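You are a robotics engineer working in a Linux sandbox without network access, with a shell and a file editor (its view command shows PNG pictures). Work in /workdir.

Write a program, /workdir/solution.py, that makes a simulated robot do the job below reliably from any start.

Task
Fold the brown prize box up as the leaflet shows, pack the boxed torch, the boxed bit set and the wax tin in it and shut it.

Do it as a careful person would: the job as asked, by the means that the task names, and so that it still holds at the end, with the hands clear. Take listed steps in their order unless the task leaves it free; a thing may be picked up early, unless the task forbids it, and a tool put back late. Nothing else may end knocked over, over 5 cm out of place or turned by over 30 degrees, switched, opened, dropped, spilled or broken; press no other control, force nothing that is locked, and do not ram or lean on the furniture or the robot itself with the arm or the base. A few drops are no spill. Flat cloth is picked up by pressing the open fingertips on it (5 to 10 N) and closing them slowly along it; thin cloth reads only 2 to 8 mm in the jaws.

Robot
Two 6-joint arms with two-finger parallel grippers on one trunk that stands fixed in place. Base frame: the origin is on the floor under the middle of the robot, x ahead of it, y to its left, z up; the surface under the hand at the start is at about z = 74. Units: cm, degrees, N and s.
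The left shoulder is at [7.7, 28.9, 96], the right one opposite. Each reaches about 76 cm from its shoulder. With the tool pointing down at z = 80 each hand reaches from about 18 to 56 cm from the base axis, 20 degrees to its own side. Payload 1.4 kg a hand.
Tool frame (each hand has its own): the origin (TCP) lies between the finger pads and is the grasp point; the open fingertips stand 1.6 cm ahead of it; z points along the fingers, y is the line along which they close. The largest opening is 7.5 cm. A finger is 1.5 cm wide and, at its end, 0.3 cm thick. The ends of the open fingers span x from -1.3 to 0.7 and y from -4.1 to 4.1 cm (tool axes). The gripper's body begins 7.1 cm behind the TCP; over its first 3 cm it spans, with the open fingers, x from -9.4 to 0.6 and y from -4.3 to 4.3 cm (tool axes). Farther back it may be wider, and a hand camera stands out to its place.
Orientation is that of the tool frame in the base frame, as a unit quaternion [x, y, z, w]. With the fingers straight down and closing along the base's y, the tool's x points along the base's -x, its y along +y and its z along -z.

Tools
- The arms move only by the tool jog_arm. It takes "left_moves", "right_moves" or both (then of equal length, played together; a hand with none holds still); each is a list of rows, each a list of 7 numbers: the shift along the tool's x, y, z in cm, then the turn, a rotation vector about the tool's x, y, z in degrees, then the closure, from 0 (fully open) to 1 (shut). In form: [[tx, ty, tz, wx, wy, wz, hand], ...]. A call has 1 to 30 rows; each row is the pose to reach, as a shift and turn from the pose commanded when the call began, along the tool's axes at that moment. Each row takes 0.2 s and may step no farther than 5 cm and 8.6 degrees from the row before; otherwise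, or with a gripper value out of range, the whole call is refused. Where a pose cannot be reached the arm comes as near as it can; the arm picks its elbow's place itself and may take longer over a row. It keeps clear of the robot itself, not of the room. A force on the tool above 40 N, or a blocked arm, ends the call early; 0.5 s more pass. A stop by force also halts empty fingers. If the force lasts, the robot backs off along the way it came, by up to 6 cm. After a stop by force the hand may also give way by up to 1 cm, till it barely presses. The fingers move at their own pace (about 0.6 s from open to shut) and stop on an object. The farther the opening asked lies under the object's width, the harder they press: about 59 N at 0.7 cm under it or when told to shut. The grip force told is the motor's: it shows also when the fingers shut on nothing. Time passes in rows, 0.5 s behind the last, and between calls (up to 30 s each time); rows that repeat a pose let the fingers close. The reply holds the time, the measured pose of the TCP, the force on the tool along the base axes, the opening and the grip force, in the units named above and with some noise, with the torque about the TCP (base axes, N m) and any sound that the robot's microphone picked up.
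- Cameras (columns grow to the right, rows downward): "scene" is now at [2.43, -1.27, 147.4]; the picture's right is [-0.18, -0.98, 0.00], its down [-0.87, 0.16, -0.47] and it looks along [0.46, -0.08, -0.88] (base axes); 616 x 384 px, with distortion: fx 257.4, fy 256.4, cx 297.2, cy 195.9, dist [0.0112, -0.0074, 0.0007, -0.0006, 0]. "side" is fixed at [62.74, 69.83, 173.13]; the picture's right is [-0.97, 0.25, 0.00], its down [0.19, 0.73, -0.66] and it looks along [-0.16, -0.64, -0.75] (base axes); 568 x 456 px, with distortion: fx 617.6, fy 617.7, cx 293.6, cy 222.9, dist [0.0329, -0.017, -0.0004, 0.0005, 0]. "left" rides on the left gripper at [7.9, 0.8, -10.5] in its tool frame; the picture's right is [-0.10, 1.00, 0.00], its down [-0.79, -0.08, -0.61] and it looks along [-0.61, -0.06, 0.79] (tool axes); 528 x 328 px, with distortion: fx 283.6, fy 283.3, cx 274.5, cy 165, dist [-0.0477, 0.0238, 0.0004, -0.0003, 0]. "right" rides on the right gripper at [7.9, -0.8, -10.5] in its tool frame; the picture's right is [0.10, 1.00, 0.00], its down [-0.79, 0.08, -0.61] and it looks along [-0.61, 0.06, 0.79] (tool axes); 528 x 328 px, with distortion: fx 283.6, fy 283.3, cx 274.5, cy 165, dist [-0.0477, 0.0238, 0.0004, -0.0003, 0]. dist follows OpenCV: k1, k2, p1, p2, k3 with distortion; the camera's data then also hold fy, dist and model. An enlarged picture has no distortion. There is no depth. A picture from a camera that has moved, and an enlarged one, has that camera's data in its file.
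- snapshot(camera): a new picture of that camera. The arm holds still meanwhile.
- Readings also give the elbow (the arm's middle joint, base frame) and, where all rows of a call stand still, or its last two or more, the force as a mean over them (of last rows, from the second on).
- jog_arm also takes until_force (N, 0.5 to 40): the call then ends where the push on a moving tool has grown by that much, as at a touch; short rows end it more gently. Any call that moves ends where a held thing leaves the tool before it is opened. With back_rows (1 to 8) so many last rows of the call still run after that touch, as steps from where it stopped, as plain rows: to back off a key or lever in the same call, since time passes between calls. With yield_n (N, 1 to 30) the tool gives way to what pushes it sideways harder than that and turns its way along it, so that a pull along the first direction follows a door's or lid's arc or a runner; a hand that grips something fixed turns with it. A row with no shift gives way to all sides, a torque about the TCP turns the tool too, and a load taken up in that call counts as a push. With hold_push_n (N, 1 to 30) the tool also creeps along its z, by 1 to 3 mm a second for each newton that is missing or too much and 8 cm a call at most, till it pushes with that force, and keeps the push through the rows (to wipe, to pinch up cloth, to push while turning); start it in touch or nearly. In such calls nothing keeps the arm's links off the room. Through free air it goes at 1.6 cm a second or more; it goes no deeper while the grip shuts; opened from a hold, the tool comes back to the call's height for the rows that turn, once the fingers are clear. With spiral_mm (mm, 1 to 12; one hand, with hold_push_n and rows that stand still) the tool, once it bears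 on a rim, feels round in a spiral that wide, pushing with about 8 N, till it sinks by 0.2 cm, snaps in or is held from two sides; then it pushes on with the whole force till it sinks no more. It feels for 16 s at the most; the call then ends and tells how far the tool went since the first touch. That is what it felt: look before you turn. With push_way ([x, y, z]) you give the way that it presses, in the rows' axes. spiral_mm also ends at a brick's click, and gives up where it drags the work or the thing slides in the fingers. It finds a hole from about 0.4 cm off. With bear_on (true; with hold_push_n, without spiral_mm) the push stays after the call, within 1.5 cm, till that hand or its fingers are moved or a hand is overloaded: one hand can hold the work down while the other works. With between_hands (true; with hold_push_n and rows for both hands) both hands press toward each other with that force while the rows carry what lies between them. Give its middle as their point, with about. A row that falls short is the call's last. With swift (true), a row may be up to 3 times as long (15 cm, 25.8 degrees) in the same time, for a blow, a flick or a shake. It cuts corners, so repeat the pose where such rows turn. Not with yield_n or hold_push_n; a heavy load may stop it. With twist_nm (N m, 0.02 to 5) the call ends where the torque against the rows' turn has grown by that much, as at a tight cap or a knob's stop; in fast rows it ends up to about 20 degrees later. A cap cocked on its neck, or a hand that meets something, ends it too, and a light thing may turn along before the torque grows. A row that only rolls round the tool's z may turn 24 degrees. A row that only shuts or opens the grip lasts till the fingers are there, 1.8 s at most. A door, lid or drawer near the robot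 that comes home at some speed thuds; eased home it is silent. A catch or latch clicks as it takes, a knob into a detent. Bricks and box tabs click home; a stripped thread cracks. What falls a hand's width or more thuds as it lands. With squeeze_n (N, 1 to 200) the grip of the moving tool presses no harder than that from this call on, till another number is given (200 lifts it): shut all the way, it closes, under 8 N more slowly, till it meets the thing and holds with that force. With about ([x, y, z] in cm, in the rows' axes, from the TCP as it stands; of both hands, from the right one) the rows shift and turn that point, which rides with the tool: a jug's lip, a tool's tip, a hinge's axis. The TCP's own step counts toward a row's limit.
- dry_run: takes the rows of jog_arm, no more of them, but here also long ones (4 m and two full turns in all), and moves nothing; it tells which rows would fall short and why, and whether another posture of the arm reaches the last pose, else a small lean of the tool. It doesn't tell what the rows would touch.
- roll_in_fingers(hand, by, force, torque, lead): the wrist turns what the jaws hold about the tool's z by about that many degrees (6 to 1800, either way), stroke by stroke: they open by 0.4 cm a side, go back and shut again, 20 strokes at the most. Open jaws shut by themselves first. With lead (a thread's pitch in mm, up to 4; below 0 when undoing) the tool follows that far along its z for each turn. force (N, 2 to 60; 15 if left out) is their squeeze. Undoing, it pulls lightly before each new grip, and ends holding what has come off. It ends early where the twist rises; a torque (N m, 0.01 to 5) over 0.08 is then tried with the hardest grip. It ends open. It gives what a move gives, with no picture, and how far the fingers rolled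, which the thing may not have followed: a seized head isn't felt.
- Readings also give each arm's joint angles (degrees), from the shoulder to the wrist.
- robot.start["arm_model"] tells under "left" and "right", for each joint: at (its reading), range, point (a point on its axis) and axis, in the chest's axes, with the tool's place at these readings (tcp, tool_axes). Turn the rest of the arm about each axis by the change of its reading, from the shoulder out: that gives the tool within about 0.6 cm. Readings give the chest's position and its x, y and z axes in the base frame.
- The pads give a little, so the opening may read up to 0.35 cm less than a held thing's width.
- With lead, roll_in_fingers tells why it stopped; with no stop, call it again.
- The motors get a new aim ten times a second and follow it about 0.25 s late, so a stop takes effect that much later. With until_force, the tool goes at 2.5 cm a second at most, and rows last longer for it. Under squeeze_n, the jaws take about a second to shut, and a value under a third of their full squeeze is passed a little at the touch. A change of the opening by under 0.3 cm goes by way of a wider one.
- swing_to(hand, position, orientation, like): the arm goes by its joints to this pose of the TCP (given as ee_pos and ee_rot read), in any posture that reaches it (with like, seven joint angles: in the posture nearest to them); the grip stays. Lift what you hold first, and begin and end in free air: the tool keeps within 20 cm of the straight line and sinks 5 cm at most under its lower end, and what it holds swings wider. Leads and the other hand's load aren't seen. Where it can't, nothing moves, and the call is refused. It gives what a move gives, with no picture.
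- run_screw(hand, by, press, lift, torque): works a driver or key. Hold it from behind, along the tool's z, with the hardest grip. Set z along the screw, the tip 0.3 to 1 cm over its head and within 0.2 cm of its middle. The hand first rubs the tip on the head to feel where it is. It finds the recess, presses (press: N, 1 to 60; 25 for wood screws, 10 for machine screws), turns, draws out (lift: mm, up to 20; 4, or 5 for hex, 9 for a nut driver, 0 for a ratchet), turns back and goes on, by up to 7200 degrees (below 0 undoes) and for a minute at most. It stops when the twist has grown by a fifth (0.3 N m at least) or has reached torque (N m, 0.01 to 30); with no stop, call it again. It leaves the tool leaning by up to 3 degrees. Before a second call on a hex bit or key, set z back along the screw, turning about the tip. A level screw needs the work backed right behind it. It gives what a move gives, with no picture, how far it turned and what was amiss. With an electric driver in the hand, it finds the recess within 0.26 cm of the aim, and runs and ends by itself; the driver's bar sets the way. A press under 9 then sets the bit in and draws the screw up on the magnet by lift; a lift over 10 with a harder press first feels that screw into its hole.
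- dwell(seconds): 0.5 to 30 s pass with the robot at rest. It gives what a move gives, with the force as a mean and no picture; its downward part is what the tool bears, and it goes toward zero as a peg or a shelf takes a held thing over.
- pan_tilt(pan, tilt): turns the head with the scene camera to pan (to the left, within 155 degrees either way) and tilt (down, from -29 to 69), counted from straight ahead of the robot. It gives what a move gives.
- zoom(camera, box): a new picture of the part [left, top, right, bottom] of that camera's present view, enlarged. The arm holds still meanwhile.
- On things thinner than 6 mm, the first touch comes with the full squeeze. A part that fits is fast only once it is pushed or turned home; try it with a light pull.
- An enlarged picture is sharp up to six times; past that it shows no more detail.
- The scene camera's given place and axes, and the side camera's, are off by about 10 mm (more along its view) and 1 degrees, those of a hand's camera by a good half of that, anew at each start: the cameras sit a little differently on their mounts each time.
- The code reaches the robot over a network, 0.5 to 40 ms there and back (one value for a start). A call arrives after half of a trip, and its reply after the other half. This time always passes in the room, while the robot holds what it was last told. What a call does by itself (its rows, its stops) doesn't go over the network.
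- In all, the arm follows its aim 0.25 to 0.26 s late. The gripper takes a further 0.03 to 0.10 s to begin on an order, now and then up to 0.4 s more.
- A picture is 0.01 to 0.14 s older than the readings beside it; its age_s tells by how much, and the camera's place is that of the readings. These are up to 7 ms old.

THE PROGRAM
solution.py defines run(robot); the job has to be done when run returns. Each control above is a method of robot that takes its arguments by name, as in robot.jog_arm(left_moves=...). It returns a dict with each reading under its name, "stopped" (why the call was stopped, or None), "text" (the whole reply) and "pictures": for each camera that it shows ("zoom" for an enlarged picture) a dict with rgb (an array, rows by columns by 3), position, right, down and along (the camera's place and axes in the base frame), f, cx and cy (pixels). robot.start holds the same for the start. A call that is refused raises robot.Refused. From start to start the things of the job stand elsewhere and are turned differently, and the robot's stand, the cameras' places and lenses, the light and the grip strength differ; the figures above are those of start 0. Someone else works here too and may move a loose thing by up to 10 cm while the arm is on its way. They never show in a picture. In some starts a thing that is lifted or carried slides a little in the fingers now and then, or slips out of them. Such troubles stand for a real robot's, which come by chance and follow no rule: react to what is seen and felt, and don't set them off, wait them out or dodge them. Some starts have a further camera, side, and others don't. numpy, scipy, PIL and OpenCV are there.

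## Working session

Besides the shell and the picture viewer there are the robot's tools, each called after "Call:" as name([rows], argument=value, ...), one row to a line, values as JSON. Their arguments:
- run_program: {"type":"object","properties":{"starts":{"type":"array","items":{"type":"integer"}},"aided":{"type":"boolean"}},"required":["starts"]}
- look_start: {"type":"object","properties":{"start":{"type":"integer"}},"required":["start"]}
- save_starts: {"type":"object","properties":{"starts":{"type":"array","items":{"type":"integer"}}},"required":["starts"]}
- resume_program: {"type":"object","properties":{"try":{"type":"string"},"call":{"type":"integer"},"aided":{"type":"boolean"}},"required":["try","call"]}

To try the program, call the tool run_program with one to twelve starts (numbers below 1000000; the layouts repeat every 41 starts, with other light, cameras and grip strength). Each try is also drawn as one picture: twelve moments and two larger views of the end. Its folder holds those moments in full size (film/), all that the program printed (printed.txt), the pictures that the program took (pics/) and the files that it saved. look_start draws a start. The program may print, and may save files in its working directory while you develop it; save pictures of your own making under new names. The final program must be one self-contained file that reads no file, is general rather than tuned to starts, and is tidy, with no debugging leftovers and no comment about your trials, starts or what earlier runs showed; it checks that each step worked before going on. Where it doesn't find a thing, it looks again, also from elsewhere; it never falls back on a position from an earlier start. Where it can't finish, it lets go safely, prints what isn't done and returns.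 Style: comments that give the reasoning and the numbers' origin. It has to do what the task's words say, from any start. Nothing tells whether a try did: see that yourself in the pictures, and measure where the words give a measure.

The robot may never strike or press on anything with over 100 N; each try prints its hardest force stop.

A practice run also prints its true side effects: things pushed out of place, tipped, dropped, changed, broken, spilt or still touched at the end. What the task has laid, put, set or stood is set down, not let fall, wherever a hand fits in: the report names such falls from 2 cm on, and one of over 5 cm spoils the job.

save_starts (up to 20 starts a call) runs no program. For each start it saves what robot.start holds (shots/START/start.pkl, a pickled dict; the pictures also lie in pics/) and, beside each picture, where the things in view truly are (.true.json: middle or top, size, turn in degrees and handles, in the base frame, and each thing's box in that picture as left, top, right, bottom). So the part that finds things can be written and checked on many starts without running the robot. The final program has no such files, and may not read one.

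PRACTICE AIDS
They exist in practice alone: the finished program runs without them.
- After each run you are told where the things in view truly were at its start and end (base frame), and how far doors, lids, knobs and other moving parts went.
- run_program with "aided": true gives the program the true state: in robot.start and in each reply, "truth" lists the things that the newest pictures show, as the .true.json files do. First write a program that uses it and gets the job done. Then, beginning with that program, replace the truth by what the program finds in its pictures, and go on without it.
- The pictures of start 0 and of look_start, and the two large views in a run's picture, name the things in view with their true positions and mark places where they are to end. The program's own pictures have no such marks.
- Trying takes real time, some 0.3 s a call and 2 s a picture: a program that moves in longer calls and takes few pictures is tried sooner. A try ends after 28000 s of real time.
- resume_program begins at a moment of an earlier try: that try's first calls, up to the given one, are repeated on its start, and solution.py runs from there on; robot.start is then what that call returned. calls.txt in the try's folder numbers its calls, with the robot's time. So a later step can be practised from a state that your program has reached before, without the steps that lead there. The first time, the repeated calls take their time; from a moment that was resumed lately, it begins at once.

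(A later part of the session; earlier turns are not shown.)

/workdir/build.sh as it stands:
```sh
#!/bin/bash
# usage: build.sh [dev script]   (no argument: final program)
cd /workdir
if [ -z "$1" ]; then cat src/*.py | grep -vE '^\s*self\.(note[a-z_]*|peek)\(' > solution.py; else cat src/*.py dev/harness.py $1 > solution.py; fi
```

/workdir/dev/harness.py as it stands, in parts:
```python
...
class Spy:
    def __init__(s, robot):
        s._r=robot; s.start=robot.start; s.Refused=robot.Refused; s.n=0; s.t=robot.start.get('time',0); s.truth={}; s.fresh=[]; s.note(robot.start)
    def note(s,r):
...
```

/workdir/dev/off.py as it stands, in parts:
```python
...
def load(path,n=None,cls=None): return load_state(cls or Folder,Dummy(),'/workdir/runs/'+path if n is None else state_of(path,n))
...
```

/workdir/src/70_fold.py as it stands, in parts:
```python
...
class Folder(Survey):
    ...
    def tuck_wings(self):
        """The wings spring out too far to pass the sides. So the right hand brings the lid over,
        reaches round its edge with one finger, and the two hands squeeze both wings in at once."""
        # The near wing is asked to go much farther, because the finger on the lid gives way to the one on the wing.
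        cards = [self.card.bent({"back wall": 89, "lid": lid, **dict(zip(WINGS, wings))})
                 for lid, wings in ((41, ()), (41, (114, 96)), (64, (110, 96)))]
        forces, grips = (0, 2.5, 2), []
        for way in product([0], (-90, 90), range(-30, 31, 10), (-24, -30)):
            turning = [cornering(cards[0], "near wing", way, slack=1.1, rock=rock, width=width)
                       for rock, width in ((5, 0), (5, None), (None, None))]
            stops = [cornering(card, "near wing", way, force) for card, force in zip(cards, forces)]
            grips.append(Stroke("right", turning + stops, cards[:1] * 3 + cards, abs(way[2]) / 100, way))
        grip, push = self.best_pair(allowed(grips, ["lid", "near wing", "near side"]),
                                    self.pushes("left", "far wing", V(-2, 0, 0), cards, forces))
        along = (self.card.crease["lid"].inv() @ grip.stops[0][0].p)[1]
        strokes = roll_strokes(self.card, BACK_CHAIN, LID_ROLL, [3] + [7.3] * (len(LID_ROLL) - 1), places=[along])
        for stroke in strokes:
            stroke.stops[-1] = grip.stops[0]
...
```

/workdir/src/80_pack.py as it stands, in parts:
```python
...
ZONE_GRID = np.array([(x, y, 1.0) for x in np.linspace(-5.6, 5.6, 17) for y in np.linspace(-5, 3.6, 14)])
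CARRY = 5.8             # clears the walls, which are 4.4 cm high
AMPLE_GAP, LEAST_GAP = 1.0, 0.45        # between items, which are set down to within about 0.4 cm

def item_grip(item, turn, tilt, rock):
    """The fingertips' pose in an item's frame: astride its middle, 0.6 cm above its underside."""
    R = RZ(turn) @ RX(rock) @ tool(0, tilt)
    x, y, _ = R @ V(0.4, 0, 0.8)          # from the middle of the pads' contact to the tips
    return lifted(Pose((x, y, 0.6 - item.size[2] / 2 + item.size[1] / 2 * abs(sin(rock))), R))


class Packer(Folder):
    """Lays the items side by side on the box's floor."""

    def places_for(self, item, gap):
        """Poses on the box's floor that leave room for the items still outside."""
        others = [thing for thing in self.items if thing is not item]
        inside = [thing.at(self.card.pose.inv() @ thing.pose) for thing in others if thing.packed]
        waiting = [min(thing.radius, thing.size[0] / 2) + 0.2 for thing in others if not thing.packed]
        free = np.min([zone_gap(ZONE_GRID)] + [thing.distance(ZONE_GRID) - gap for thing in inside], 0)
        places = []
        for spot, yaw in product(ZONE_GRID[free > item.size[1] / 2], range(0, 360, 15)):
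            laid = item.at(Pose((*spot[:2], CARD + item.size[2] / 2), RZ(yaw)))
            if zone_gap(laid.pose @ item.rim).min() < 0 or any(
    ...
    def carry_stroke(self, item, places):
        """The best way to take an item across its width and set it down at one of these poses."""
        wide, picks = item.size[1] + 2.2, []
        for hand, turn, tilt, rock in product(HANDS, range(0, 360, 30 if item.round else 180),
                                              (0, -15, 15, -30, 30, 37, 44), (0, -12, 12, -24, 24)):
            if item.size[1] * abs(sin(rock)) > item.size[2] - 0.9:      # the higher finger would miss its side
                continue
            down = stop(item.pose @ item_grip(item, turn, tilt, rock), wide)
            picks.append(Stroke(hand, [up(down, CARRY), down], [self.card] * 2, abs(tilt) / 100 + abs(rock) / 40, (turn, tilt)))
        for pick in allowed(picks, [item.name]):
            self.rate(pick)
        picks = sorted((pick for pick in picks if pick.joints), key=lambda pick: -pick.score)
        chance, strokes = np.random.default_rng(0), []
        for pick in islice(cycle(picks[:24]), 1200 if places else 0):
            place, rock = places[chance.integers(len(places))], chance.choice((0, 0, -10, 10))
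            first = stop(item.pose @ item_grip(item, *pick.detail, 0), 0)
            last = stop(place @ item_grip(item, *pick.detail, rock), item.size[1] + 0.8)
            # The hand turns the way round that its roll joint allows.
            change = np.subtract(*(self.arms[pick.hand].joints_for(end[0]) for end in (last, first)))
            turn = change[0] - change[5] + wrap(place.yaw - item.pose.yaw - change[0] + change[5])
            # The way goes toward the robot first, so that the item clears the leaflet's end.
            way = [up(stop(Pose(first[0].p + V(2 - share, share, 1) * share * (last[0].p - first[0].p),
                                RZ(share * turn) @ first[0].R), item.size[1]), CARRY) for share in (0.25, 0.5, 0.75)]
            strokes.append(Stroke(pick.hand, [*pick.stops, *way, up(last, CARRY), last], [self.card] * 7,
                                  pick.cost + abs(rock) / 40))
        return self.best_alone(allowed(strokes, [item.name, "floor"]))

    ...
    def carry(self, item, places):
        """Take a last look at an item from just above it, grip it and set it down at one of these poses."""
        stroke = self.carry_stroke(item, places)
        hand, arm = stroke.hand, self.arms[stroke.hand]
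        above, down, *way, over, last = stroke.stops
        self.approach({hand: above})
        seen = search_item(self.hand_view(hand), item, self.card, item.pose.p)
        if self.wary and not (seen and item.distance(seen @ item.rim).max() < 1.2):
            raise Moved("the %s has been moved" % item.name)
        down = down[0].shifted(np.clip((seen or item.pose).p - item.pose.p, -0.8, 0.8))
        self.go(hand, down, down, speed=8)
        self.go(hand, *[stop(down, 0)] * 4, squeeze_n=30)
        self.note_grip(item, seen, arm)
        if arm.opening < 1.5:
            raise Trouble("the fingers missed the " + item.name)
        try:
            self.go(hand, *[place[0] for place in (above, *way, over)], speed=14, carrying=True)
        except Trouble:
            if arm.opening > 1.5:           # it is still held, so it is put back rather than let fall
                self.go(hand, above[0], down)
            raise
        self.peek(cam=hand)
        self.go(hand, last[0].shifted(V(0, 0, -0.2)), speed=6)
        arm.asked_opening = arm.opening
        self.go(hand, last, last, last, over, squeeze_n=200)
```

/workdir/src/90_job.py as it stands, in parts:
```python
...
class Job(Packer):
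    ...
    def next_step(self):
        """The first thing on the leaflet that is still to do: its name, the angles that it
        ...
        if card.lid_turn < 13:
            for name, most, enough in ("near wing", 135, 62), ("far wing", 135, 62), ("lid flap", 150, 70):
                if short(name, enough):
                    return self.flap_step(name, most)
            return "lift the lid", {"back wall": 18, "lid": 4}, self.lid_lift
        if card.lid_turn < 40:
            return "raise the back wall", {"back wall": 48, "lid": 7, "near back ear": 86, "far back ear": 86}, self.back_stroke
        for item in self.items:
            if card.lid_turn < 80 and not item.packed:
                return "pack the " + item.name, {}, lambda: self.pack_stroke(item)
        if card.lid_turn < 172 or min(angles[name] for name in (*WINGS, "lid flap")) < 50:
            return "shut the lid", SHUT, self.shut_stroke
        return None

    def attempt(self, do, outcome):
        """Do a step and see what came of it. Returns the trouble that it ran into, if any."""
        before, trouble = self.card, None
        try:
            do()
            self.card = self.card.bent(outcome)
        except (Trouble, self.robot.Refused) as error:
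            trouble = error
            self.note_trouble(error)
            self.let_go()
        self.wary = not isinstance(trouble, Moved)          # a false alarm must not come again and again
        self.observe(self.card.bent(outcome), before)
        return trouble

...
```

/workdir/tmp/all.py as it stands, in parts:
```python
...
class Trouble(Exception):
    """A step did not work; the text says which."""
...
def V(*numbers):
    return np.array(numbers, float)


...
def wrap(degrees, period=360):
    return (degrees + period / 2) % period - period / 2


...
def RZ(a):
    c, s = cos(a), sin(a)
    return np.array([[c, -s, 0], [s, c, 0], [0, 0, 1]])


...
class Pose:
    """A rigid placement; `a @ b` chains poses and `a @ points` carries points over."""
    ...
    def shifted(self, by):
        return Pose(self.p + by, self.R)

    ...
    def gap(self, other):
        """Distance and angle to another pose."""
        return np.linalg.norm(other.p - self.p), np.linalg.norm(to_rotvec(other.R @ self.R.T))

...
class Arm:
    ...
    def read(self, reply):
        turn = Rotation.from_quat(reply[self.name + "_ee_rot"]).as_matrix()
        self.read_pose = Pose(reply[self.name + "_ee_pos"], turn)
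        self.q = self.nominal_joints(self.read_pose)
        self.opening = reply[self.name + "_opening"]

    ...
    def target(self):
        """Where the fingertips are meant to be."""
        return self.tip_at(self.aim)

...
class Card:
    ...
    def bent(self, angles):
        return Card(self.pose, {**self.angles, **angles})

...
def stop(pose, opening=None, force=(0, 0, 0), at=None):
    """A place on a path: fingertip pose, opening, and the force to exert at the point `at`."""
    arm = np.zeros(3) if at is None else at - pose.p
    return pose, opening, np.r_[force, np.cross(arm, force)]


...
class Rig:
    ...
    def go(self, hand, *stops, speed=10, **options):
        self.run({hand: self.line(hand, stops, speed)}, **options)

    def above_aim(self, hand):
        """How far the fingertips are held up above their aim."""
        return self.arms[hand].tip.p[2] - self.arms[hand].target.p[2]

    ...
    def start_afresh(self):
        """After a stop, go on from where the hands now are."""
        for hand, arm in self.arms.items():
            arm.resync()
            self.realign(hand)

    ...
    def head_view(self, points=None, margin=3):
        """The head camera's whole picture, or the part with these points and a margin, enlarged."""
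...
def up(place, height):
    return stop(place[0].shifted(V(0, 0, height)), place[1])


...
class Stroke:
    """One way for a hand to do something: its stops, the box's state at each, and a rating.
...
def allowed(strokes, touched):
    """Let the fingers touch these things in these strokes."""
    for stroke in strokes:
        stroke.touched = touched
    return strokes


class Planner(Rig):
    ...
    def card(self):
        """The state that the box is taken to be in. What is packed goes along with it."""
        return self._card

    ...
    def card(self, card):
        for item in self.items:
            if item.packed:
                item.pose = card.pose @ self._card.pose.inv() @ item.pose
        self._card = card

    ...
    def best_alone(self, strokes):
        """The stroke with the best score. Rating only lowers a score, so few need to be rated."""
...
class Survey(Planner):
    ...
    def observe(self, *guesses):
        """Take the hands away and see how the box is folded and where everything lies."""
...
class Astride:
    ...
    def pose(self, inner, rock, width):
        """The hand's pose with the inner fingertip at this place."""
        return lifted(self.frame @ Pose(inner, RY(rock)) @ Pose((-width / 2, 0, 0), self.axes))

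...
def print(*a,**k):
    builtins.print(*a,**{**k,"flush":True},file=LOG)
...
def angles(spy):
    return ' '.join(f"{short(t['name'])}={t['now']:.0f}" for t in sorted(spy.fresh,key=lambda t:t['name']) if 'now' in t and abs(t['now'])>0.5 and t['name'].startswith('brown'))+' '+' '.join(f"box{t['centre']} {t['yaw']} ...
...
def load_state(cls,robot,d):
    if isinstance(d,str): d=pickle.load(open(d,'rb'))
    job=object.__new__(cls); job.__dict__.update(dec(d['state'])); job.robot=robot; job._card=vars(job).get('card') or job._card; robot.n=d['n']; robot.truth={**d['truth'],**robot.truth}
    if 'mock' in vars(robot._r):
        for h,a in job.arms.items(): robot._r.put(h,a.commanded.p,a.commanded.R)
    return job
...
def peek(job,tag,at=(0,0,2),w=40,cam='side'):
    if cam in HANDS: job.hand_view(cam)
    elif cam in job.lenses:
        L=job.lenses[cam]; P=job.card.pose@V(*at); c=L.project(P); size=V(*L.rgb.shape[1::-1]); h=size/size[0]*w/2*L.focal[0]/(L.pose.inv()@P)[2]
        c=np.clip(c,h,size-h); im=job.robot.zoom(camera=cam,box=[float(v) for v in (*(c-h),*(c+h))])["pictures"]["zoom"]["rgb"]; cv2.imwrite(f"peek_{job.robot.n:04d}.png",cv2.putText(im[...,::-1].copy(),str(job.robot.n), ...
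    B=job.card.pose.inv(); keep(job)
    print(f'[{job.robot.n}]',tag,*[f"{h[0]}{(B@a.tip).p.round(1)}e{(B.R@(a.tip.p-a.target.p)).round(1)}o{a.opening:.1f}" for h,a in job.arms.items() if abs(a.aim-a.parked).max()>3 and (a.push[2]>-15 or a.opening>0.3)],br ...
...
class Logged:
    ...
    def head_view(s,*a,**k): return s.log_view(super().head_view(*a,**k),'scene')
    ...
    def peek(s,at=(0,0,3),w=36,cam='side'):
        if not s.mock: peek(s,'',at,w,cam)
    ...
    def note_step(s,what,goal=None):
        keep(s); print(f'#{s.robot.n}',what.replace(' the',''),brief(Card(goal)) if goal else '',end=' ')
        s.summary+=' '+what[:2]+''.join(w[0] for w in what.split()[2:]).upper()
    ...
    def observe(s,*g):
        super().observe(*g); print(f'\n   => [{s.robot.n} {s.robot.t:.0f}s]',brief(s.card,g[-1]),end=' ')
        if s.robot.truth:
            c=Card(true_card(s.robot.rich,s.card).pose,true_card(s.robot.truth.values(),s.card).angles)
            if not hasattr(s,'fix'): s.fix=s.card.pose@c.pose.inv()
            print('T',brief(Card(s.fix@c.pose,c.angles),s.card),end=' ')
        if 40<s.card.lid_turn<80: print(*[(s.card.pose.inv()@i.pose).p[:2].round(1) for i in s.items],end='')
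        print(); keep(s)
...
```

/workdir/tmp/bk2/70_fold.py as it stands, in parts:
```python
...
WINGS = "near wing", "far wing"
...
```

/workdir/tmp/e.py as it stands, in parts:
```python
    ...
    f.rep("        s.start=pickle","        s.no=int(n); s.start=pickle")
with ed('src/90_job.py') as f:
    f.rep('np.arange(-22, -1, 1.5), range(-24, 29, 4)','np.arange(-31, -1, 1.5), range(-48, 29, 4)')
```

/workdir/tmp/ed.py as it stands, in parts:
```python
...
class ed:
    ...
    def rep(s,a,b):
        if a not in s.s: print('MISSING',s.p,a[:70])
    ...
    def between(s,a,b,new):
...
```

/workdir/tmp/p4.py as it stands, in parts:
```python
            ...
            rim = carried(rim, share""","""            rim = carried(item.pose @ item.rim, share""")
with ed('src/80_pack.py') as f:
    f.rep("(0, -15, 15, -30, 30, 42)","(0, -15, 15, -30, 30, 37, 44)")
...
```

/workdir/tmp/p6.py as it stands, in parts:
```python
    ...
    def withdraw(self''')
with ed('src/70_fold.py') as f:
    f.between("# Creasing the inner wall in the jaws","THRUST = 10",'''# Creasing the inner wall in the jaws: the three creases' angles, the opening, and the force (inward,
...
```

```bash
cd /workdir && mkdir -p tmp/bk8 && cp src/*.py tmp/bk8/ && PYTHONPATH=tmp python - <<'EOF'
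from ed import ed
with ed('src/80_pack.py') as f:
    f.rep('''CARRY = 5.8             # clears the walls, which are 4.4 cm high
''','''LIFT = 5.8              # clears the other items, and lets the hand's camera see the one below it
CARRY = 7.3             # the walls are 4.4 cm high, and an item may hang 1.5 cm lower than it is meant to
''')
    f.rep('''[up(down, CARRY), down]''','''[up(down, LIFT), down]''')
    f.between('''            first = stop(item.pose @ item_grip''','''        return self.best_alone(allowed(strokes, [item.name, "floor"]))''','''            first = item.pose @ item_grip(item, *pick.detail, 0)         # the jaws square the item up as they shut
            last = stop(place @ item_grip(item, *pick.detail, rock), item.size[1] + 0.8)
            height = CARRY + pick.stops[1][0].p[2] - first.p[2]
            # The hand turns the way round that its roll joint allows.
            change = np.subtract(*map(self.arms[pick.hand].joints_for, (last[0], first)))
            turn = change[0] - change[5] + wrap(place.yaw - item.pose.yaw - change[0] + change[5])
            # The way goes toward the robot first, so that the item clears the leaflet's end.
            way = [up(stop(Pose(first.p + V(2 - share, share, 1) * share * (last[0].p - first.p),
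                                RZ(share * turn) @ first.R), item.size[1]), height) for share in (0.25, 0.5, 0.75)]
            strokes.append(Stroke(pick.hand, [*pick.stops, *way, up(last, height), last], [self.card] * 7,
                                  pick.cost + abs(rock) / 40))
''')
    f.between('''        try:
            self.go(hand, *[place[0] for place in (above''','''        self.go(hand, last, last, last, over''','''        try:
            self.go(hand, *[place[0] for place in (above, *way, over)], speed=14, carrying=True)
            self.peek(cam=hand)
            self.go(hand, last[0].shifted(V(0, 0, -0.2)), speed=6, carrying=True)
            if self.above_aim(hand) > 1.6:
                self.go(hand, *[place[0] for place in (over, *way[::-1])], carrying=True)
                raise Trouble("the %s met something on its way down" % item.name)
        except Trouble:
            if arm.opening > 1.5:           # it is still held, so it is put back rather than let fall
                self.go(hand, above[0], down)
            else:
                self.fallen = item
            raise
        arm.asked_opening = arm.opening
        last = stop(last[0], max(last[1], arm.opening + 0.8))
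''')
EOF
cat tmp/ed.py; sed -n '/def carry_stroke/,$p' src/80_pack.py | tail -42
```

```text
"""usage: with ed('src/x.py') as f: f.rep(a,b); f.between(a,b,new)  -- failures are reported, the rest is still written"""
class ed:
    def __init__(s,p): s.p='/workdir/'+p; s.s=open(s.p).read()
    def __enter__(s): return s
    def __exit__(s,*a): open(s.p,'w').write(s.s)
    def rep(s,a,b):
        if a not in s.s: print('MISSING',s.p,a[:70])
        s.s=s.s.replace(a,b)
    def between(s,a,b,new):
        i=s.s.find(a); k=len(s.s) if b is None else s.s.find(b,i+1)
        if i<0 or k<0: print('MISSING',s.p,a[:50] if i<0 else b[:50]); open('/workdir/tmp/lost.txt','w').write(new); return
        s.s=s.s[:i]+new+s.s[k:]
        """Lay an item in the box, or do what is needed before that can be done."""
        for gap in AMPLE_GAP, LEAST_GAP:
            with suppress(NoRoom):
                return self.carry(item, places := self.places_for(item, gap))
        if places:              # the slanting grip that reaches far out doesn't fit into the box
            return self.carry(item, self.nearer_places(item))
        for thing in self.items[::-1]:
            if thing.packed and (places := self.places_for(thing, AMPLE_GAP)):          # it has slipped into the way
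                return self.carry(thing, places)
        raise Trouble("there is no room in the box for the " + item.name)

    def carry(self, item, places):
        """Take a last look at an item from just above it, grip it and set it down at one of these poses."""
        stroke = self.carry_stroke(item, places)
        hand, arm = stroke.hand, self.arms[stroke.hand]
        above, down, *way, over, last = stroke.stops
        self.approach({hand: above})
        seen = search_item(self.hand_view(hand), item, self.card, item.pose.p)
        if self.wary and not (seen and item.distance(seen @ item.rim).max() < 1.2):
            raise Moved("the %s has been moved" % item.name)
        down = down[0].shifted(np.clip((seen or item.pose).p - item.pose.p, -0.8, 0.8))
        self.go(hand, down, down, speed=8)
        self.go(hand, *[stop(down, 0)] * 4, squeeze_n=30)
        self.note_grip(item, seen, arm)
        if arm.opening < 1.5:
            raise Trouble("the fingers missed the " + item.name)
        try:
            self.go(hand, *[place[0] for place in (above, *way, over)], speed=14, carrying=True)
            self.peek(cam=hand)
            self.go(hand, last[0].shifted(V(0, 0, -0.2)), speed=6, carrying=True)
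            if self.above_aim(hand) > 1.6:
                self.go(hand, *[place[0] for place in (over, *way[::-1])], carrying=True)
                raise Trouble("the %s met something on its way down" % item.name)
        except Trouble:
            if arm.opening > 1.5:           # it is still held, so it is put back rather than let fall
                self.go(hand, above[0], down)
            else:
                self.fallen = item
            raise
        arm.asked_opening = arm.opening
        last = stop(last[0], max(last[1], arm.opening + 0.8))
        self.go(hand, last, last, last, over, squeeze_n=200)
```

```bash
cd /workdir && PYTHONPATH=tmp python - <<'EOF'
from ed import ed
with ed('src/80_pack.py') as f:
    f.between('''        try:
            self.go(hand, *[place[0] for place in (above''','''        arm.asked_opening = arm.opening''','''        poses = [place[0] for place in (above, *way, over)]
        try:
            self.go(hand, *poses, speed=14, carrying=True)
            self.peek(cam=hand)
            self.go(hand, last[0].shifted(V(0, 0, -0.2)), speed=6)
            if self.above_aim(hand) > 1.6:          # the lowest item is 2 cm high
                raise Trouble("the %s met something on its way down" % item.name)
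        except Trouble:
            if arm.opening > 1.5:           # it is still held, so it is put back rather than let fall
                self.go(hand, *poses[np.argmin([arm.target.gap(pose)[0] for pose in poses])::-1], down)
            else:
                self.fallen = item
            raise
''')
    f.rep('''    """Lays the items side by side on the box's floor."""
''','''    """Lays the items side by side on the box's floor."""

    fallen = None           # an item that has just slipped out of the fingers; it is set down anew
''')
with ed('src/90_job.py') as f:
    f.rep('''if card.lid_turn < 80 and not item.packed:''','''if card.lid_turn < 80 and (item is self.fallen or not item.packed):''')
    f.rep('''before, trouble = self.card, None
        try:''','''before, trouble, self.fallen = self.card, None, None
        try:''')
EOF
cat > dev/e2.py <<'EOF'
class Dev(Logged,Job): pass
def script(robot):
    job=load_state(Dev,robot,pickle.load(open('/workdir/runs/090_start22/states.pkl','rb'))[524]); robot.n=0
    job.tries=Counter(); job.wary=False; job.summary=''
    for a in job.arms.values(): a.read(robot.start); a.asked_opening=a.opening
    job.start_afresh(); job.head_view(); job.observe(job.card)
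    what,outcome,do=job.next_step(); job.wary=False; job.note_step(what); job.attempt(do,outcome)
    builtins.print(open('log.txt').read())
EOF
bash build.sh dev/e2.py
```

```text
(no output)
```

Call:
resume_program(try="089_start22", call=559, aided=true)

```text
start 22: the program crashed; ended at 1125 s after 5 calls; force stops 0; side effects: none; picture: runs/091_start22/film.png
truly, at the start (base frame, cm): brown prize box middle [50.3, -11.0, 74.1], turned 168.0 degrees; boxed torch middle [42.8, 21.4, 75.3], turned -1.0 degrees; brown prize box inside top [50.3, -11.2, 74.3], turned 168.0 degrees; boxed bit set middle [55.5, 16.7, 75.0], turned 81.0 degrees; wax tin middle [41.5, 10.9, 75.0], turned -85.0 degrees; thumb nut middle [35.2, 45.5, 74.6], turned -90.0 degrees; brown prize box right side middle [39.8, -8.7, 74.1], turned to 0.0 degrees (shut 90.0, open 0.0); brown prize box right back ear middle [37.8, -18.2, 74.1], turned to 0.0 degrees (shut 90.0, open 0.0); steel ball middle [42.3, 44.0, 75.9], turned -90.0 degrees; thumb nut middle [35.2, 39.5, 74.6], turned -90.0 degrees; steel ball middle [42.3, 40.0, 75.9], turned -90.0 degrees; brown prize box right front ear middle [41.9, 0.9, 74.1], turned to -0.0 degrees (shut 90.0, open 0.0); teal cell middle [46.5, 42.2, 75.7], turned -90.0 degrees; steel ball middle [42.3, 36.0, 75.9], turned -90.0 degrees; brown prize box right lid wing middle [36.7, -27.7, 74.1], turned to 0.0 degrees (shut 90.0, open 0.0); brown prize box back wall middle [48.2, -20.5, 74.1], turned to -0.0 degrees (shut 90.0, open 0.0)
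truly, at the end (base frame, cm): brown prize box middle [37.2, -7.5, 74.1], turned -168.0 degrees; boxed torch middle [35.7, -5.0, 75.6], turned -154.0 degrees; brown prize box inside top [37.3, -7.7, 74.3], turned -168.0 degrees; boxed bit set middle [40.0, -9.8, 75.3], turned 26.0 degrees; wax tin middle [33.9, -12.2, 75.3], turned -46.0 degrees; brown prize box lid flap middle [41.1, -26.2, 88.9], turned to 81.4 degrees (shut 90.0, open 0.0); brown prize box right lid wing middle [31.4, -23.6, 83.4], turned to 59.6 degrees (shut 90.0, open 0.0); brown prize box lid middle [40.3, -22.6, 82.3], turned to 4.4 degrees (shut 90.0, open 0.0); thumb nut middle [35.2, 39.5, 74.6], turned -90.0 degrees; thumb nut middle [35.2, 45.5, 74.6], turned -90.0 degrees; steel ball middle [42.3, 36.0, 75.9], turned -90.0 degrees; steel ball middle [42.3, 32.0, 75.9], turned -90.0 degrees; steel ball middle [42.3, 40.0, 75.9], turned -90.0 degrees; steel ball middle [42.3, 44.0, 75.9], turned -90.0 degrees; teal cell middle [46.5, 33.8, 75.7], turned -90.0 degrees; brown prize box left lid wing middle [48.5, -20.0, 83.5], turned to 77.1 degrees (shut 90.0, open 0.0)
truly, parts that move: brown prize box right side turns from 90 (shut) to 0 (open) degrees: 0 at the start, 0 to 135.6 on the way, 88.7 at the end; brown prize box right back ear turns from 90 (shut) to 0 (open) degrees: 0 at the start, -1.6 to 158.6 on the way, 91.3 at the end; brown prize box right front ear turns from 90 (shut) to 0 (open) degrees: -0 at the start, -1.6 to 143.9 on the way, 89.5 at the end; brown prize box right lid wing turns from 90 (shut) to 0 (open) degrees: 0 at the start, 0 to 105.8 on the way, 59.6 at the end; brown prize box back wall turns from 90 (shut) to 0 (open) degrees: -0 at the start, -0.5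 to 90.7 on the way, 43.8 at the end; brown prize box lid flap turns from 90 (shut) to 0 (open) degrees: -0 at the start, -0 to 141.2 on the way, 81.4 at the end; brown prize box lid turns from 90 (shut) to 0 (open) degrees: 0 at the start, -1.6 to 16.5 on the way, 4.4 at the end; brown prize box front wall turns from 90 (shut) to 0 (open) degrees: -0 at the start, -0.1 to 91.7 on the way, 89.3 at the end
end call 5 t 1124.0 cpu 2
Traceback (most recent call last):
  File "solution.py", line 2430, in run
    try: script(robot)
         ~~~~~~^^^^^^^
  File "solution.py", line 2507, in script
    job.start_afresh(); job.head_view(); job.observe(job.card)
                                         ~~~~~~~~~~~^^^^^^^^^^
  File "solution.py", line 2486, in observe
    c=Card(true_card(s.robot.rich,s.card).pose,true_card(s.robot.truth.values(),s.card).angles)
           ~~~~~~~~~^^^^^^^^^^^^^^^^^^^^^
  File "solution.py", line 2446, in true_card
    T={t['name']:t for t in things}; ang=dict(old.angles) if old else {}
                            ^^^^^^
TypeError: 'function' object is not iterable
```

```bash
cd /workdir && sed -i "s/s.fresh=\[\]; s.note(robot.start)/s.fresh=[]; s.rich=robot.start.get('truth',[]); s.note(robot.start)/" dev/harness.py && bash build.sh dev/e2.py
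```

```text
(no output)
```

Call:
resume_program(try="089_start22", call=559, aided=true)

```text
start 22: the program ran to its end; ended at 1169 s after 36 calls; force stops 0; side effects: none; picture: runs/092_start22/film.png
truly, at the start (base frame, cm): brown prize box middle [50.3, -11.0, 74.1], turned 168.0 degrees; boxed torch middle [42.8, 21.4, 75.3], turned -1.0 degrees; brown prize box inside top [50.3, -11.2, 74.3], turned 168.0 degrees; boxed bit set middle [55.5, 16.7, 75.0], turned 81.0 degrees; wax tin middle [41.5, 10.9, 75.0], turned -85.0 degrees; thumb nut middle [35.2, 45.5, 74.6], turned -90.0 degrees; brown prize box right side middle [39.8, -8.7, 74.1], turned to 0.0 degrees (shut 90.0, open 0.0); brown prize box right back ear middle [37.8, -18.2, 74.1], turned to 0.0 degrees (shut 90.0, open 0.0); steel ball middle [42.3, 44.0, 75.9], turned -90.0 degrees; thumb nut middle [35.2, 39.5, 74.6], turned -90.0 degrees; steel ball middle [42.3, 40.0, 75.9], turned -90.0 degrees; brown prize box right front ear middle [41.9, 0.9, 74.1], turned to -0.0 degrees (shut 90.0, open 0.0); teal cell middle [46.5, 42.2, 75.7], turned -90.0 degrees; steel ball middle [42.3, 36.0, 75.9], turned -90.0 degrees; brown prize box right lid wing middle [36.7, -27.7, 74.1], turned to 0.0 degrees (shut 90.0, open 0.0); brown prize box back wall middle [48.2, -20.5, 74.1], turned to -0.0 degrees (shut 90.0, open 0.0)
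truly, at the end (base frame, cm): brown prize box middle [39.0, -4.4, 74.1], turned -166.0 degrees; boxed torch middle [37.4, -2.0, 75.6], turned -152.0 degrees; brown prize box inside top [39.1, -4.6, 74.3], turned -166.0 degrees; boxed bit set middle [41.8, -6.8, 75.3], turned 28.0 degrees; wax tin middle [35.8, -9.4, 75.3], turned -43.0 degrees; brown prize box right lid wing middle [33.1, -18.1, 84.6], turned to 59.9 degrees (shut 90.0, open 0.0); brown prize box lid flap middle [42.4, -18.2, 91.3], turned to 81.2 degrees (shut 90.0, open 0.0); thumb nut middle [35.2, 39.5, 74.6], turned -90.0 degrees; thumb nut middle [35.2, 45.5, 74.6], turned -90.0 degrees; steel ball middle [42.3, 36.0, 75.9], turned -90.0 degrees; steel ball middle [42.3, 32.0, 75.9], turned -90.0 degrees; steel ball middle [42.3, 40.0, 75.9], turned -90.0 degrees; brown prize box lid middle [42.1, -17.0, 83.8], turned to 22.1 degrees (shut 90.0, open 0.0); steel ball middle [42.3, 44.0, 75.9], turned -90.0 degrees; teal cell middle [46.5, 33.8, 75.7], turned -90.0 degrees; teal cell middle [46.5, 42.2, 75.7], turned -90.0 degrees
truly, parts that move: brown prize box right side turns from 90 (shut) to 0 (open) degrees: 0 at the start, 0 to 88.9 on the way, 88.8 at the end; brown prize box right back ear turns from 90 (shut) to 0 (open) degrees: 0 at the start, 0 to 91.3 on the way, 91.3 at the end; brown prize box right front ear turns from 90 (shut) to 0 (open) degrees: -0 at the start, -0 to 91 on the way, 89.5 at the end; brown prize box right lid wing turns from 90 (shut) to 0 (open) degrees: 0 at the start, 0 to 81 on the way, 59.9 at the end; brown prize box back wall turns from 90 (shut) to 0 (open) degrees: -0 at the start, -0 to 90.7 on the way, 90.6 at the end; brown prize box lid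 flap turns from 90 (shut) to 0 (open) degrees: 81.4 at the start, 81.2 to 81.4 on the way, 81.2 at the end; brown prize box lid turns from 90 (shut) to 0 (open) degrees: 4.4 at the start, 4.4 to 45.5 on the way, 22.1 at the end; brown prize box left lid wing turns from 90 (shut) to 0 (open) degrees: 77.1 at the start, 77.1 to 93.6 on the way, 77.3 at the end
fit0 
   => [5 1124s] (37.0,-7.4,10.3) nW=60 T (37.0,-7.4,-0.8) wt=85 iw=94 l=4 lf=81 nbe=91 [-0.8  2.6] [ 2.7 -3. ] [-3.8 -4.1]
#5 shut lid  <0.46 r[-7 -4]z[ 1 -8] l[11 -2]z[0 6]> <0.79 r[ -3 -22]z[-2 -5] l[-5  7]z[1 3]> :44,4,60,77e0.1,-0.1 :46,4,60,77e0.1,0.1 :65,7,60,77e0.0,0.0 :82,8,60,77e0.2,0.0 :91,19,60,77e-0.1,-0.0 :91,37,60,77e-0.3,0.0 :91,38,60,77e-0.0,-0.2 :91,37,60,77e0.1,-0.0 :91,36,60,77e0.0,0.1 [22]  l[10.4 -1.8  8.6]e[-0.1  0.2 -0.1]o0.0 r[-6.6 -2.1  9.3]e[0.2 0.  0.1]o7.5 (37.2,-7.5,11.6) wt=86 iw=93 bw=91 l=36 lf=81 nbe=91 fbe=90
[24]  l[ 9.5 -1.5  8. ]e[ 0.2  0.3 -0.5]o0.0 r[-6.6 -1.9  9.2]e[-0.3  0.3 -0.1]o6.7 (37.3,-7.3,12.6) wt=86 iw=93 bw=91 l=39 lf=81 nbe=91 fbe=90
[26]  l[ 9.1 -1.4  8.1]e[ 0.2  0.2 -0.3]o0.0 r[-6.  -2.1  9.3]e[-0.6  0.5 -0.3]o4.7 (37.4,-7.1,12.5) wt=86 iw=93 bw=91 l=39 lf=81 nbe=91 nW=79 fbe=90 fW=94
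[28]  l[10.4 -0.5  6.8]e[ 1.6 -0.   1.2]o0.0 r[-4.6 -0.5  8.5]e[0.9 0.5 1.5]o4.8 (38.3,-6.0,14.7) wt=86 iw=93 bw=91 l=46 lf=81 nbe=91 nW=80 fbe=90 fW=87
TROUBLE Trouble a wing caught on its side
[29]  l[10.4 -0.5  6.8]e[ 1.6 -0.   1.2]o0.0 r[-4.6 -0.5  8.5]e[0.9 0.5 1.5]o4.8 (38.3,-6.0,14.7) wt=86 iw=93 bw=91 l=46 lf=81 nbe=91 nW=80 fbe=90 fW=87
fit1 
   => [36 1167s] (38.8,-4.4,11.7) bw=61 lf=86 fbe=90 fW=80 T (39.1,-4.7,11.0) wt=86 iw=93 bw=91 l=22 lf=81 nbe=91 fW=77 [-0.8  2.7] [ 2.7 -2.9] [-3.9 -4.1]

end call 36 t 1167.3 cpu 4
```

```bash
cd /workdir && grep -h -o "r\[-[56][^(]*o4\.[5-9] ([^)]*).*l=3[5-9].*" runs/08[67]_*/log.txt | sed 's/wt=.. //;s/iw=.. //;s/lf=.. //;s/.be=.. //g' | cut -c1-110; grep -h -o ":91,[0-9]*,[0-9]*,[0-9]*e[^:]*\[" runs/08[67]_*/log.txt | cut -d e -f1 | tr '\n' ' '; PYTHONPATH=tmp python - <<'EOF'
from ed import ed
with ed('src/70_fold.py') as f:
    f.between('''        # The near wing is asked to go much farther''','''        for way in product([0], (-90, 90)''','''        # The near wing is asked to go much farther, because the finger on the lid gives way to the one on the wing.
        # A wing gives 5.5 degrees to each newton, and 2.5 N do for one that stands at 72 degrees.
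        more = max(72 - self.card.angles["near wing"], 0) + 15 * self.variety
        cards = [self.card.bent({"back wall": 89, "lid": lid, **dict(zip(WINGS, wings))})
                 for lid, wings in ((41, ()), (41, (114, 96 + more)), (64, (110, 96 + more)))]
        forces, grips = (0, 2.5 + more / 5.5, 2 + more / 5.5), []
''')
EOF
sed -i 's/builtins.print(open(.log.txt.).read())/builtins.print(re.sub(r" (wt|iw|lf|.be)=\\d+","",open("log.txt").read()))/' dev/e2.py; bash build.sh dev/e2.py
```

```text
r[-6.  -2.2  9.3]e[-0.6  0.4 -0.2]o4.7 (35.6,-7.1,12.1) bw=91 l=39 nW=89 fW=96
r[-5.8 -2.3  9.5]e[-0.4  0.2 -0.1]o4.7 (35.0,-9.1,9.8) bw=91 l=38 nW=88 fW=95
r[-5.8 -2.2  9.5]e[-0.4  0.3 -0.1]o4.7 (33.2,-7.3,12.8) bw=91 l=37 nW=94 fW=94
r[-5.8 -2.1  9.5]e[-0.3  0.5 -0.1]o4.8 (35.9,-2.2,15.4) bw=91 l=38 nW=91 fW=94
r[-5.8 -2.2  9.5]e[-0.4  0.3 -0.1]o4.7 (34.3,-6.5,7.4) bw=91 l=39 nW=95 fW=96
r[-6.  -2.5  9.4]e[-0.5  0.1 -0.2]o4.7 (36.2,-8.0,7.6) l=37 nW=87 fW=92
r[-5.9 -2.2  9.4]e[-0.4  0.3 -0.2]o4.7 (39.9,-7.1,12.7) bw=91 l=38 nW=90 fW=92
r[-5.8 -2.2  9.4]e[-0.3  0.3 -0.1]o4.7 (32.9,-5.8,7.7) bw=91 l=39 nW=89 fW=93
r[-5.9 -2.3  9.2]e[-0.5  0.2 -0.3]o4.7 (34.3,-7.1,11.7) bw=91 l=39 nW=86 fW=96
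r[-5.9 -2.1  9.4]e[-0.4  0.4 -0.2]o4.7 (36.2,-8.2,12.6) bw=91 l=38 nW=89 fW=95
r[-5.6 -2.4  9.5]e[-0.1  0.2 -0.1]o4.7 (33.3,-7.0,14.5) bw=91 l=37 nW=103 fW=93
r[-5.9 -2.1  9.5]e[-0.4  0.5 -0.1]o4.7 (33.6,-6.6,13.0) bw=91 l=39 nW=99 fW=82
:91,36,72,77 :91,35,76,77 :91,37,66,77 :91,36,72,77 :91,35,71,77 :91,36,77,77 :91,35,71,78 :91,37,71,77 :91,36,71,77 :91,36,76,77 :91,36,72,78 :91,36,71,77 :91,36,76,77 :91,37,76,77 
```

Call:
resume_program(try="089_start22", call=559, aided=true)

```text
start 22: the program ran to its end; ended at 1197 s after 53 calls; force stops 0; side effects: none; picture: runs/093_start22/film.png
truly, at the start (base frame, cm): brown prize box middle [50.3, -11.0, 74.1], turned 168.0 degrees; boxed torch middle [42.8, 21.4, 75.3], turned -1.0 degrees; brown prize box inside top [50.3, -11.2, 74.3], turned 168.0 degrees; boxed bit set middle [55.5, 16.7, 75.0], turned 81.0 degrees; wax tin middle [41.5, 10.9, 75.0], turned -85.0 degrees; thumb nut middle [35.2, 45.5, 74.6], turned -90.0 degrees; brown prize box right side middle [39.8, -8.7, 74.1], turned to 0.0 degrees (shut 90.0, open 0.0); brown prize box right back ear middle [37.8, -18.2, 74.1], turned to 0.0 degrees (shut 90.0, open 0.0); steel ball middle [42.3, 44.0, 75.9], turned -90.0 degrees; thumb nut middle [35.2, 39.5, 74.6], turned -90.0 degrees; steel ball middle [42.3, 40.0, 75.9], turned -90.0 degrees; brown prize box right front ear middle [41.9, 0.9, 74.1], turned to -0.0 degrees (shut 90.0, open 0.0); teal cell middle [46.5, 42.2, 75.7], turned -90.0 degrees; steel ball middle [42.3, 36.0, 75.9], turned -90.0 degrees; brown prize box right lid wing middle [36.7, -27.7, 74.1], turned to 0.0 degrees (shut 90.0, open 0.0); brown prize box back wall middle [48.2, -20.5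, 74.1], turned to -0.0 degrees (shut 90.0, open 0.0)
truly, at the end (base frame, cm): brown prize box middle [36.9, -6.3, 74.1], turned -169.0 degrees; boxed torch middle [35.3, -4.1, 75.6], turned -154.0 degrees; brown prize box inside top [36.9, -6.5, 74.3], turned -169.0 degrees; boxed bit set middle [39.6, -9.0, 75.3], turned 26.0 degrees; wax tin middle [33.5, -11.3, 75.3], turned -46.0 degrees; thumb nut middle [35.2, 39.5, 74.6], turned -90.0 degrees; thumb nut middle [35.2, 45.5, 74.6], turned -90.0 degrees; steel ball middle [42.3, 36.0, 75.9], turned -90.0 degrees; steel ball middle [42.3, 32.0, 75.9], turned -90.0 degrees; steel ball middle [42.3, 40.0, 75.9], turned -90.0 degrees; steel ball middle [42.3, 44.0, 75.9], turned -90.0 degrees; teal cell middle [46.5, 33.8, 75.7], turned -90.0 degrees; teal cell middle [46.5, 42.2, 75.7], turned -90.0 degrees; brown prize box right back ear middle [32.0, -14.7, 76.2], turned to 91.5 degrees (shut 90.0, open 0.0); control board middle [51.4, 38.0, 76.8], turned -90.0 degrees; parts rest middle [50.5, 38.0, 74.8], turned -90.0 degrees
truly, parts that move: brown prize box right side turns from 90 (shut) to 0 (open) degrees: 0 at the start, 0 to 88.9 on the way, 88.7 at the end; brown prize box right back ear turns from 90 (shut) to 0 (open) degrees: 0 at the start, 0 to 91.5 on the way, 91.5 at the end; brown prize box right front ear turns from 90 (shut) to 0 (open) degrees: -0 at the start, -0 to 91 on the way, 89.5 at the end; brown prize box right lid wing turns from 90 (shut) to 0 (open) degrees: 0 at the start, 0 to 94.4 on the way, 87.3 at the end; brown prize box back wall turns from 90 (shut) to 0 (open) degrees: -0 at the start, -0 to 90.7 on the way, 90.6 at the end; brown prize box lid flap turns from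 90 (shut) to 0 (open) degrees: 81.4 at the start, 81.2 to 106.4 on the way, 88.3 at the end; brown prize box lid turns from 90 (shut) to 0 (open) degrees: 4.4 at the start, 4.4 to 92 on the way, 92 at the end; brown prize box left lid wing turns from 90 (shut) to 0 (open) degrees: 77.1 at the start, 77.1 to 96 on the way, 87.3 at the end
fit0 
   => [5 1124s] (37.0,-7.4,10.3) nW=60 T (37.0,-7.4,-0.8) l=4 [-0.8  2.6] [ 2.8 -2.9] [-3.9 -4.1]
#5 shut lid  <0.28 r[-7 -4]z[ 1 -8] l[11 -2]z[0 6]> <0.79 r[ -3 -22]z[-2 -5] l[-5  7]z[1 3]> :44,4,60,77e0.0,-0.1 :46,5,60,77e0.2,0.1 :65,7,60,77e0.1,0.0 :82,8,60,77e0.1,0.0 :91,20,60,77e-0.0,-0.0 :91,38,60,77e-0.2,0.0 :91,38,60,77e0.0,-0.2 :91,38,60,77e0.2,0.0 :91,37,60,77e0.0,0.1 [22]  l[10.5 -1.8  8.6]e[-0.1  0.2 -0.1]o0.0 r[-6.6 -2.1  9.3]e[0.2 0.  0.1]o7.5 (37.2,-7.5,11.6) bw=91 l=37
[24]  l[ 9.6 -1.5  8.1]e[ 0.2  0.3 -0.4]o0.0 r[-6.6 -1.9  9.2]e[-0.3  0.4 -0.1]o6.7 (37.3,-7.3,12.6) bw=91 l=39
[26]  l[ 8.8 -1.5  8.4]e[ 0.  -0.1  0.2]o0.0 r[-5.8 -2.2  9.5]e[-0.3  0.3 -0.1]o4.7 (37.3,-7.0,12.9) l=38 nW=87 fW=96
[28]  l[ 9.  -0.2  5.6]e[0.2 0.2 0.2]o0.0 r[-5.2 -0.8  7.2]e[0.3 0.2 0.3]o4.7 (37.6,-7.1,12.7) bw=91 l=58 nW=94 fW=93
<0.80 l[0 6]z[0 3] r[-3 -2]z[-2 -6]> <0.76 r[ 0 -9]z[ 0 -6] l[0 6]z[0 3]> [38]  l[-0.   5.7  9.1]e[-0.  -0.1  0.1]o5.8 r[-0.  -9.2  3.2]e[-0.  0.  0.]o0.0 (36.9,-6.8,11.8) bw=91 l=59
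[40]  l[-0.1  5.6  9. ]e[-0.1  0.8 -0.4]o3.5 r[-0.2 -8.   3. ]e[-0.2  0.1 -0.2]o0.0 (36.9,-6.6,11.8) bw=91
[42]  l[-0.2  5.   8.3]e[-0.2  0.5 -0.6]o2.5 r[-0.2 -7.6  3.2]e[-0.2  0.5  0. ]o0.0 (37.0,-7.1,11.4) l=68
[44]  l[-0.1  5.7  4.9]e[-0.1  0.4 -0.4]o2.5 r[-0.2 -7.6  3.2]e[-0.2  0.5  0. ]o0.0 (37.0,-7.1,11.4) l=83
[46]  l[0.  5.4 5.4]e[ 0.  -0.5  0.5]o4.0 r[-0.2 -7.7  3.1]e[-0.2  0.4 -0. ]o0.0 (37.0,-7.1,11.4) l=83
[50]  l[0.  6.7 4. ]e[ 0.  -0.1 -0.6]o4.7 r[ -0.2 -10.3   4.5]e[-0.3  0.1 -0.3]o0.0 (36.9,-6.5,12.1) bw=91 l=92
fit0 
   => [53 1197s] (36.6,-6.3,10.3) bw=93 l=85 nW=96 fW=90 T (36.7,-6.2,10.1) bw=91 l=92 nW=87 fW=87 

end call 53 t 1197.0 cpu 5
```

```bash
cd /workdir && PYTHONPATH=tmp python - <<'EOF'
from ed import ed
with ed('src/70_fold.py') as f:
    f.between('''        # A wing gives 5.5 degrees''','''        for way in product([0], (-90, 90)''','''        cards = [self.card.bent({"back wall": 89, "lid": lid, **dict(zip(WINGS, wings))})
                 for lid, wings in ((41, ()), (41, (114, 96)), (64, (110, 96)))]
        # 2.5 N do for a wing that stands at 73 degrees, and it gives 5 degrees to each further newton.
        squeeze = 2.5 + np.clip((73 - self.card.angles["near wing"]) / 5 + 3 * self.variety, 0, 4)
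        forces, grips = (0, squeeze, squeeze - 0.5), []
''')
EOF
bash build.sh dev/e2.py
```

```text
(no output)
```

Call:
resume_program(try="089_start22", call=559, aided=true)

```text
start 22: the program ran to its end; ended at 1198 s after 53 calls; force stops 0; side effects: none; picture: runs/094_start22/film.png
truly, at the start (base frame, cm): brown prize box middle [50.3, -11.0, 74.1], turned 168.0 degrees; boxed torch middle [42.8, 21.4, 75.3], turned -1.0 degrees; brown prize box inside top [50.3, -11.2, 74.3], turned 168.0 degrees; boxed bit set middle [55.5, 16.7, 75.0], turned 81.0 degrees; wax tin middle [41.5, 10.9, 75.0], turned -85.0 degrees; thumb nut middle [35.2, 45.5, 74.6], turned -90.0 degrees; brown prize box right side middle [39.8, -8.7, 74.1], turned to 0.0 degrees (shut 90.0, open 0.0); brown prize box right back ear middle [37.8, -18.2, 74.1], turned to 0.0 degrees (shut 90.0, open 0.0); steel ball middle [42.3, 44.0, 75.9], turned -90.0 degrees; thumb nut middle [35.2, 39.5, 74.6], turned -90.0 degrees; steel ball middle [42.3, 40.0, 75.9], turned -90.0 degrees; brown prize box right front ear middle [41.9, 0.9, 74.1], turned to -0.0 degrees (shut 90.0, open 0.0); teal cell middle [46.5, 42.2, 75.7], turned -90.0 degrees; steel ball middle [42.3, 36.0, 75.9], turned -90.0 degrees; brown prize box right lid wing middle [36.7, -27.7, 74.1], turned to 0.0 degrees (shut 90.0, open 0.0); brown prize box back wall middle [48.2, -20.5, 74.1], turned to -0.0 degrees (shut 90.0, open 0.0)
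truly, at the end (base frame, cm): brown prize box middle [36.9, -6.3, 74.1], turned -169.0 degrees; boxed torch middle [35.3, -3.9, 75.6], turned -155.0 degrees; brown prize box inside top [36.9, -6.4, 74.3], turned -169.0 degrees; boxed bit set middle [39.6, -8.9, 75.3], turned 26.0 degrees; wax tin middle [33.5, -11.2, 75.3], turned -46.0 degrees; thumb nut middle [35.2, 39.5, 74.6], turned -90.0 degrees; thumb nut middle [35.2, 45.5, 74.6], turned -90.0 degrees; steel ball middle [42.3, 36.0, 75.9], turned -90.0 degrees; steel ball middle [42.3, 32.0, 75.9], turned -90.0 degrees; steel ball middle [42.3, 40.0, 75.9], turned -90.0 degrees; steel ball middle [42.3, 44.0, 75.9], turned -90.0 degrees; teal cell middle [46.5, 33.8, 75.7], turned -90.0 degrees; teal cell middle [46.5, 42.2, 75.7], turned -90.0 degrees; brown prize box right back ear middle [32.0, -14.6, 76.2], turned to 91.0 degrees (shut 90.0, open 0.0); control board middle [51.4, 38.0, 76.8], turned -90.0 degrees; parts rest middle [50.5, 38.0, 74.8], turned -90.0 degrees
truly, parts that move: brown prize box right side turns from 90 (shut) to 0 (open) degrees: 0 at the start, 0 to 88.9 on the way, 88.6 at the end; brown prize box right back ear turns from 90 (shut) to 0 (open) degrees: 0 at the start, 0 to 91.3 on the way, 91 at the end; brown prize box right front ear turns from 90 (shut) to 0 (open) degrees: -0 at the start, -0 to 91 on the way, 89.5 at the end; brown prize box right lid wing turns from 90 (shut) to 0 (open) degrees: 0 at the start, 0 to 99.6 on the way, 87.2 at the end; brown prize box back wall turns from 90 (shut) to 0 (open) degrees: -0 at the start, -0 to 90.7 on the way, 90.6 at the end; brown prize box lid flap turns from 90 (shut) to 0 (open) degrees: 81.4 at the start, 81.2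 to 119.5 on the way, 89.2 at the end; brown prize box lid turns from 90 (shut) to 0 (open) degrees: 4.4 at the start, 4.4 to 91.2 on the way, 91.2 at the end; brown prize box left lid wing turns from 90 (shut) to 0 (open) degrees: 77.1 at the start, 77.1 to 98.4 on the way, 87.2 at the end
fit0 
   => [5 1124s] (37.0,-7.4,10.2) nW=60 T (37.0,-7.4,-0.8) l=4 [-0.8  2.6] [ 2.8 -2.9] [-3.9 -4.1]
#5 shut lid  <0.45 r[-7 -4]z[ 1 -8] l[11 -2]z[0 6]> <0.79 r[ -3 -22]z[-2 -5] l[-5  7]z[1 3]> :44,4,60,77e0.0,-0.1 :46,5,60,77e0.2,0.0 :65,7,60,77e0.0,0.2 :82,8,60,77e0.1,-0.0 :91,19,60,77e-0.1,0.0 :91,37,60,77e-0.2,0.1 :91,39,60,77e0.1,-0.2 :91,37,60,77e0.2,0.0 :91,37,60,77e0.1,0.1 [22]  l[10.4 -1.8  8.6]e[-0.1  0.2 -0.1]o0.0 r[-6.6 -2.   9.4]e[0.1 0.1 0.1]o7.5 (37.2,-7.5,11.6) bw=91 l=37
[24]  l[ 9.5 -1.5  8. ]e[ 0.2  0.2 -0.5]o0.0 r[-6.7 -1.9  9.2]e[-0.3  0.3 -0.1]o6.7 (37.3,-7.4,12.1) bw=91 l=39 fW=80
[26]  l[ 8.5 -1.3  8.2]e[-0.3  0.2 -0.2]o0.0 r[-5.7 -2.2  9.5]e[-0.2  0.4 -0.1]o4.8 (37.2,-7.1,13.1) l=39 nW=97 fW=98
[28]  l[8.6 0.2 5.4]e[-0.2  0.6 -0.3]o0.0 r[-5.3 -0.8  7.3]e[0.2 0.2 0.4]o4.8 (37.5,-7.2,13.1) bw=91 l=58 nW=100 fW=95
<0.80 l[0 6]z[0 3] r[-3 -2]z[-2 -6]> <0.76 r[ 0 -9]z[ 0 -6] l[0 6]z[0 3]> [38]  l[-0.1  5.8  9.1]e[-0.1 -0.   0.1]o5.8 r[-0.1 -9.2  3.1]e[-0.1  0.  -0. ]o0.0 (36.9,-7.0,11.6) bw=91 l=60
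[40]  l[-0.1  5.6  9. ]e[-0.1  0.8 -0.3]o3.6 r[-0.2 -8.   2.9]e[-0.2  0.  -0.2]o0.0 (36.9,-6.7,11.6) bw=91
[42]  l[-0.1  4.7  8.5]e[-0.1  0.3 -0.4]o2.3 r[-0.2 -7.6  3.1]e[-0.2  0.5 -0. ]o0.0 (37.0,-7.1,11.4) l=67
[44]  l[-0.   5.4  5.2]e[-0.   0.  -0.1]o2.8 r[-0.2 -7.6  3.1]e[-0.2  0.5 -0. ]o0.0 (37.0,-7.1,11.5) bw=91 l=81
[46]  l[-0.1  5.3  5.3]e[-0.1 -0.6  0.4]o4.0 r[-0.2 -7.6  3.1]e[-0.2  0.4 -0. ]o0.0 (37.0,-7.1,11.5) l=81
[50]  l[-0.   6.5  4.1]e[-0.  -0.3 -0.5]o4.7 r[ -0.2 -10.4   4.4]e[-0.3  0.1 -0.3]o0.0 (36.9,-6.5,11.7) bw=91 l=91
fit0 
   => [53 1198s] (36.7,-6.2,9.9) bw=93 l=84 nW=95 fW=90 T (36.7,-6.1,10.0) bw=91 l=91 nW=87 fW=87 

end call 53 t 1197.8 cpu 5
```

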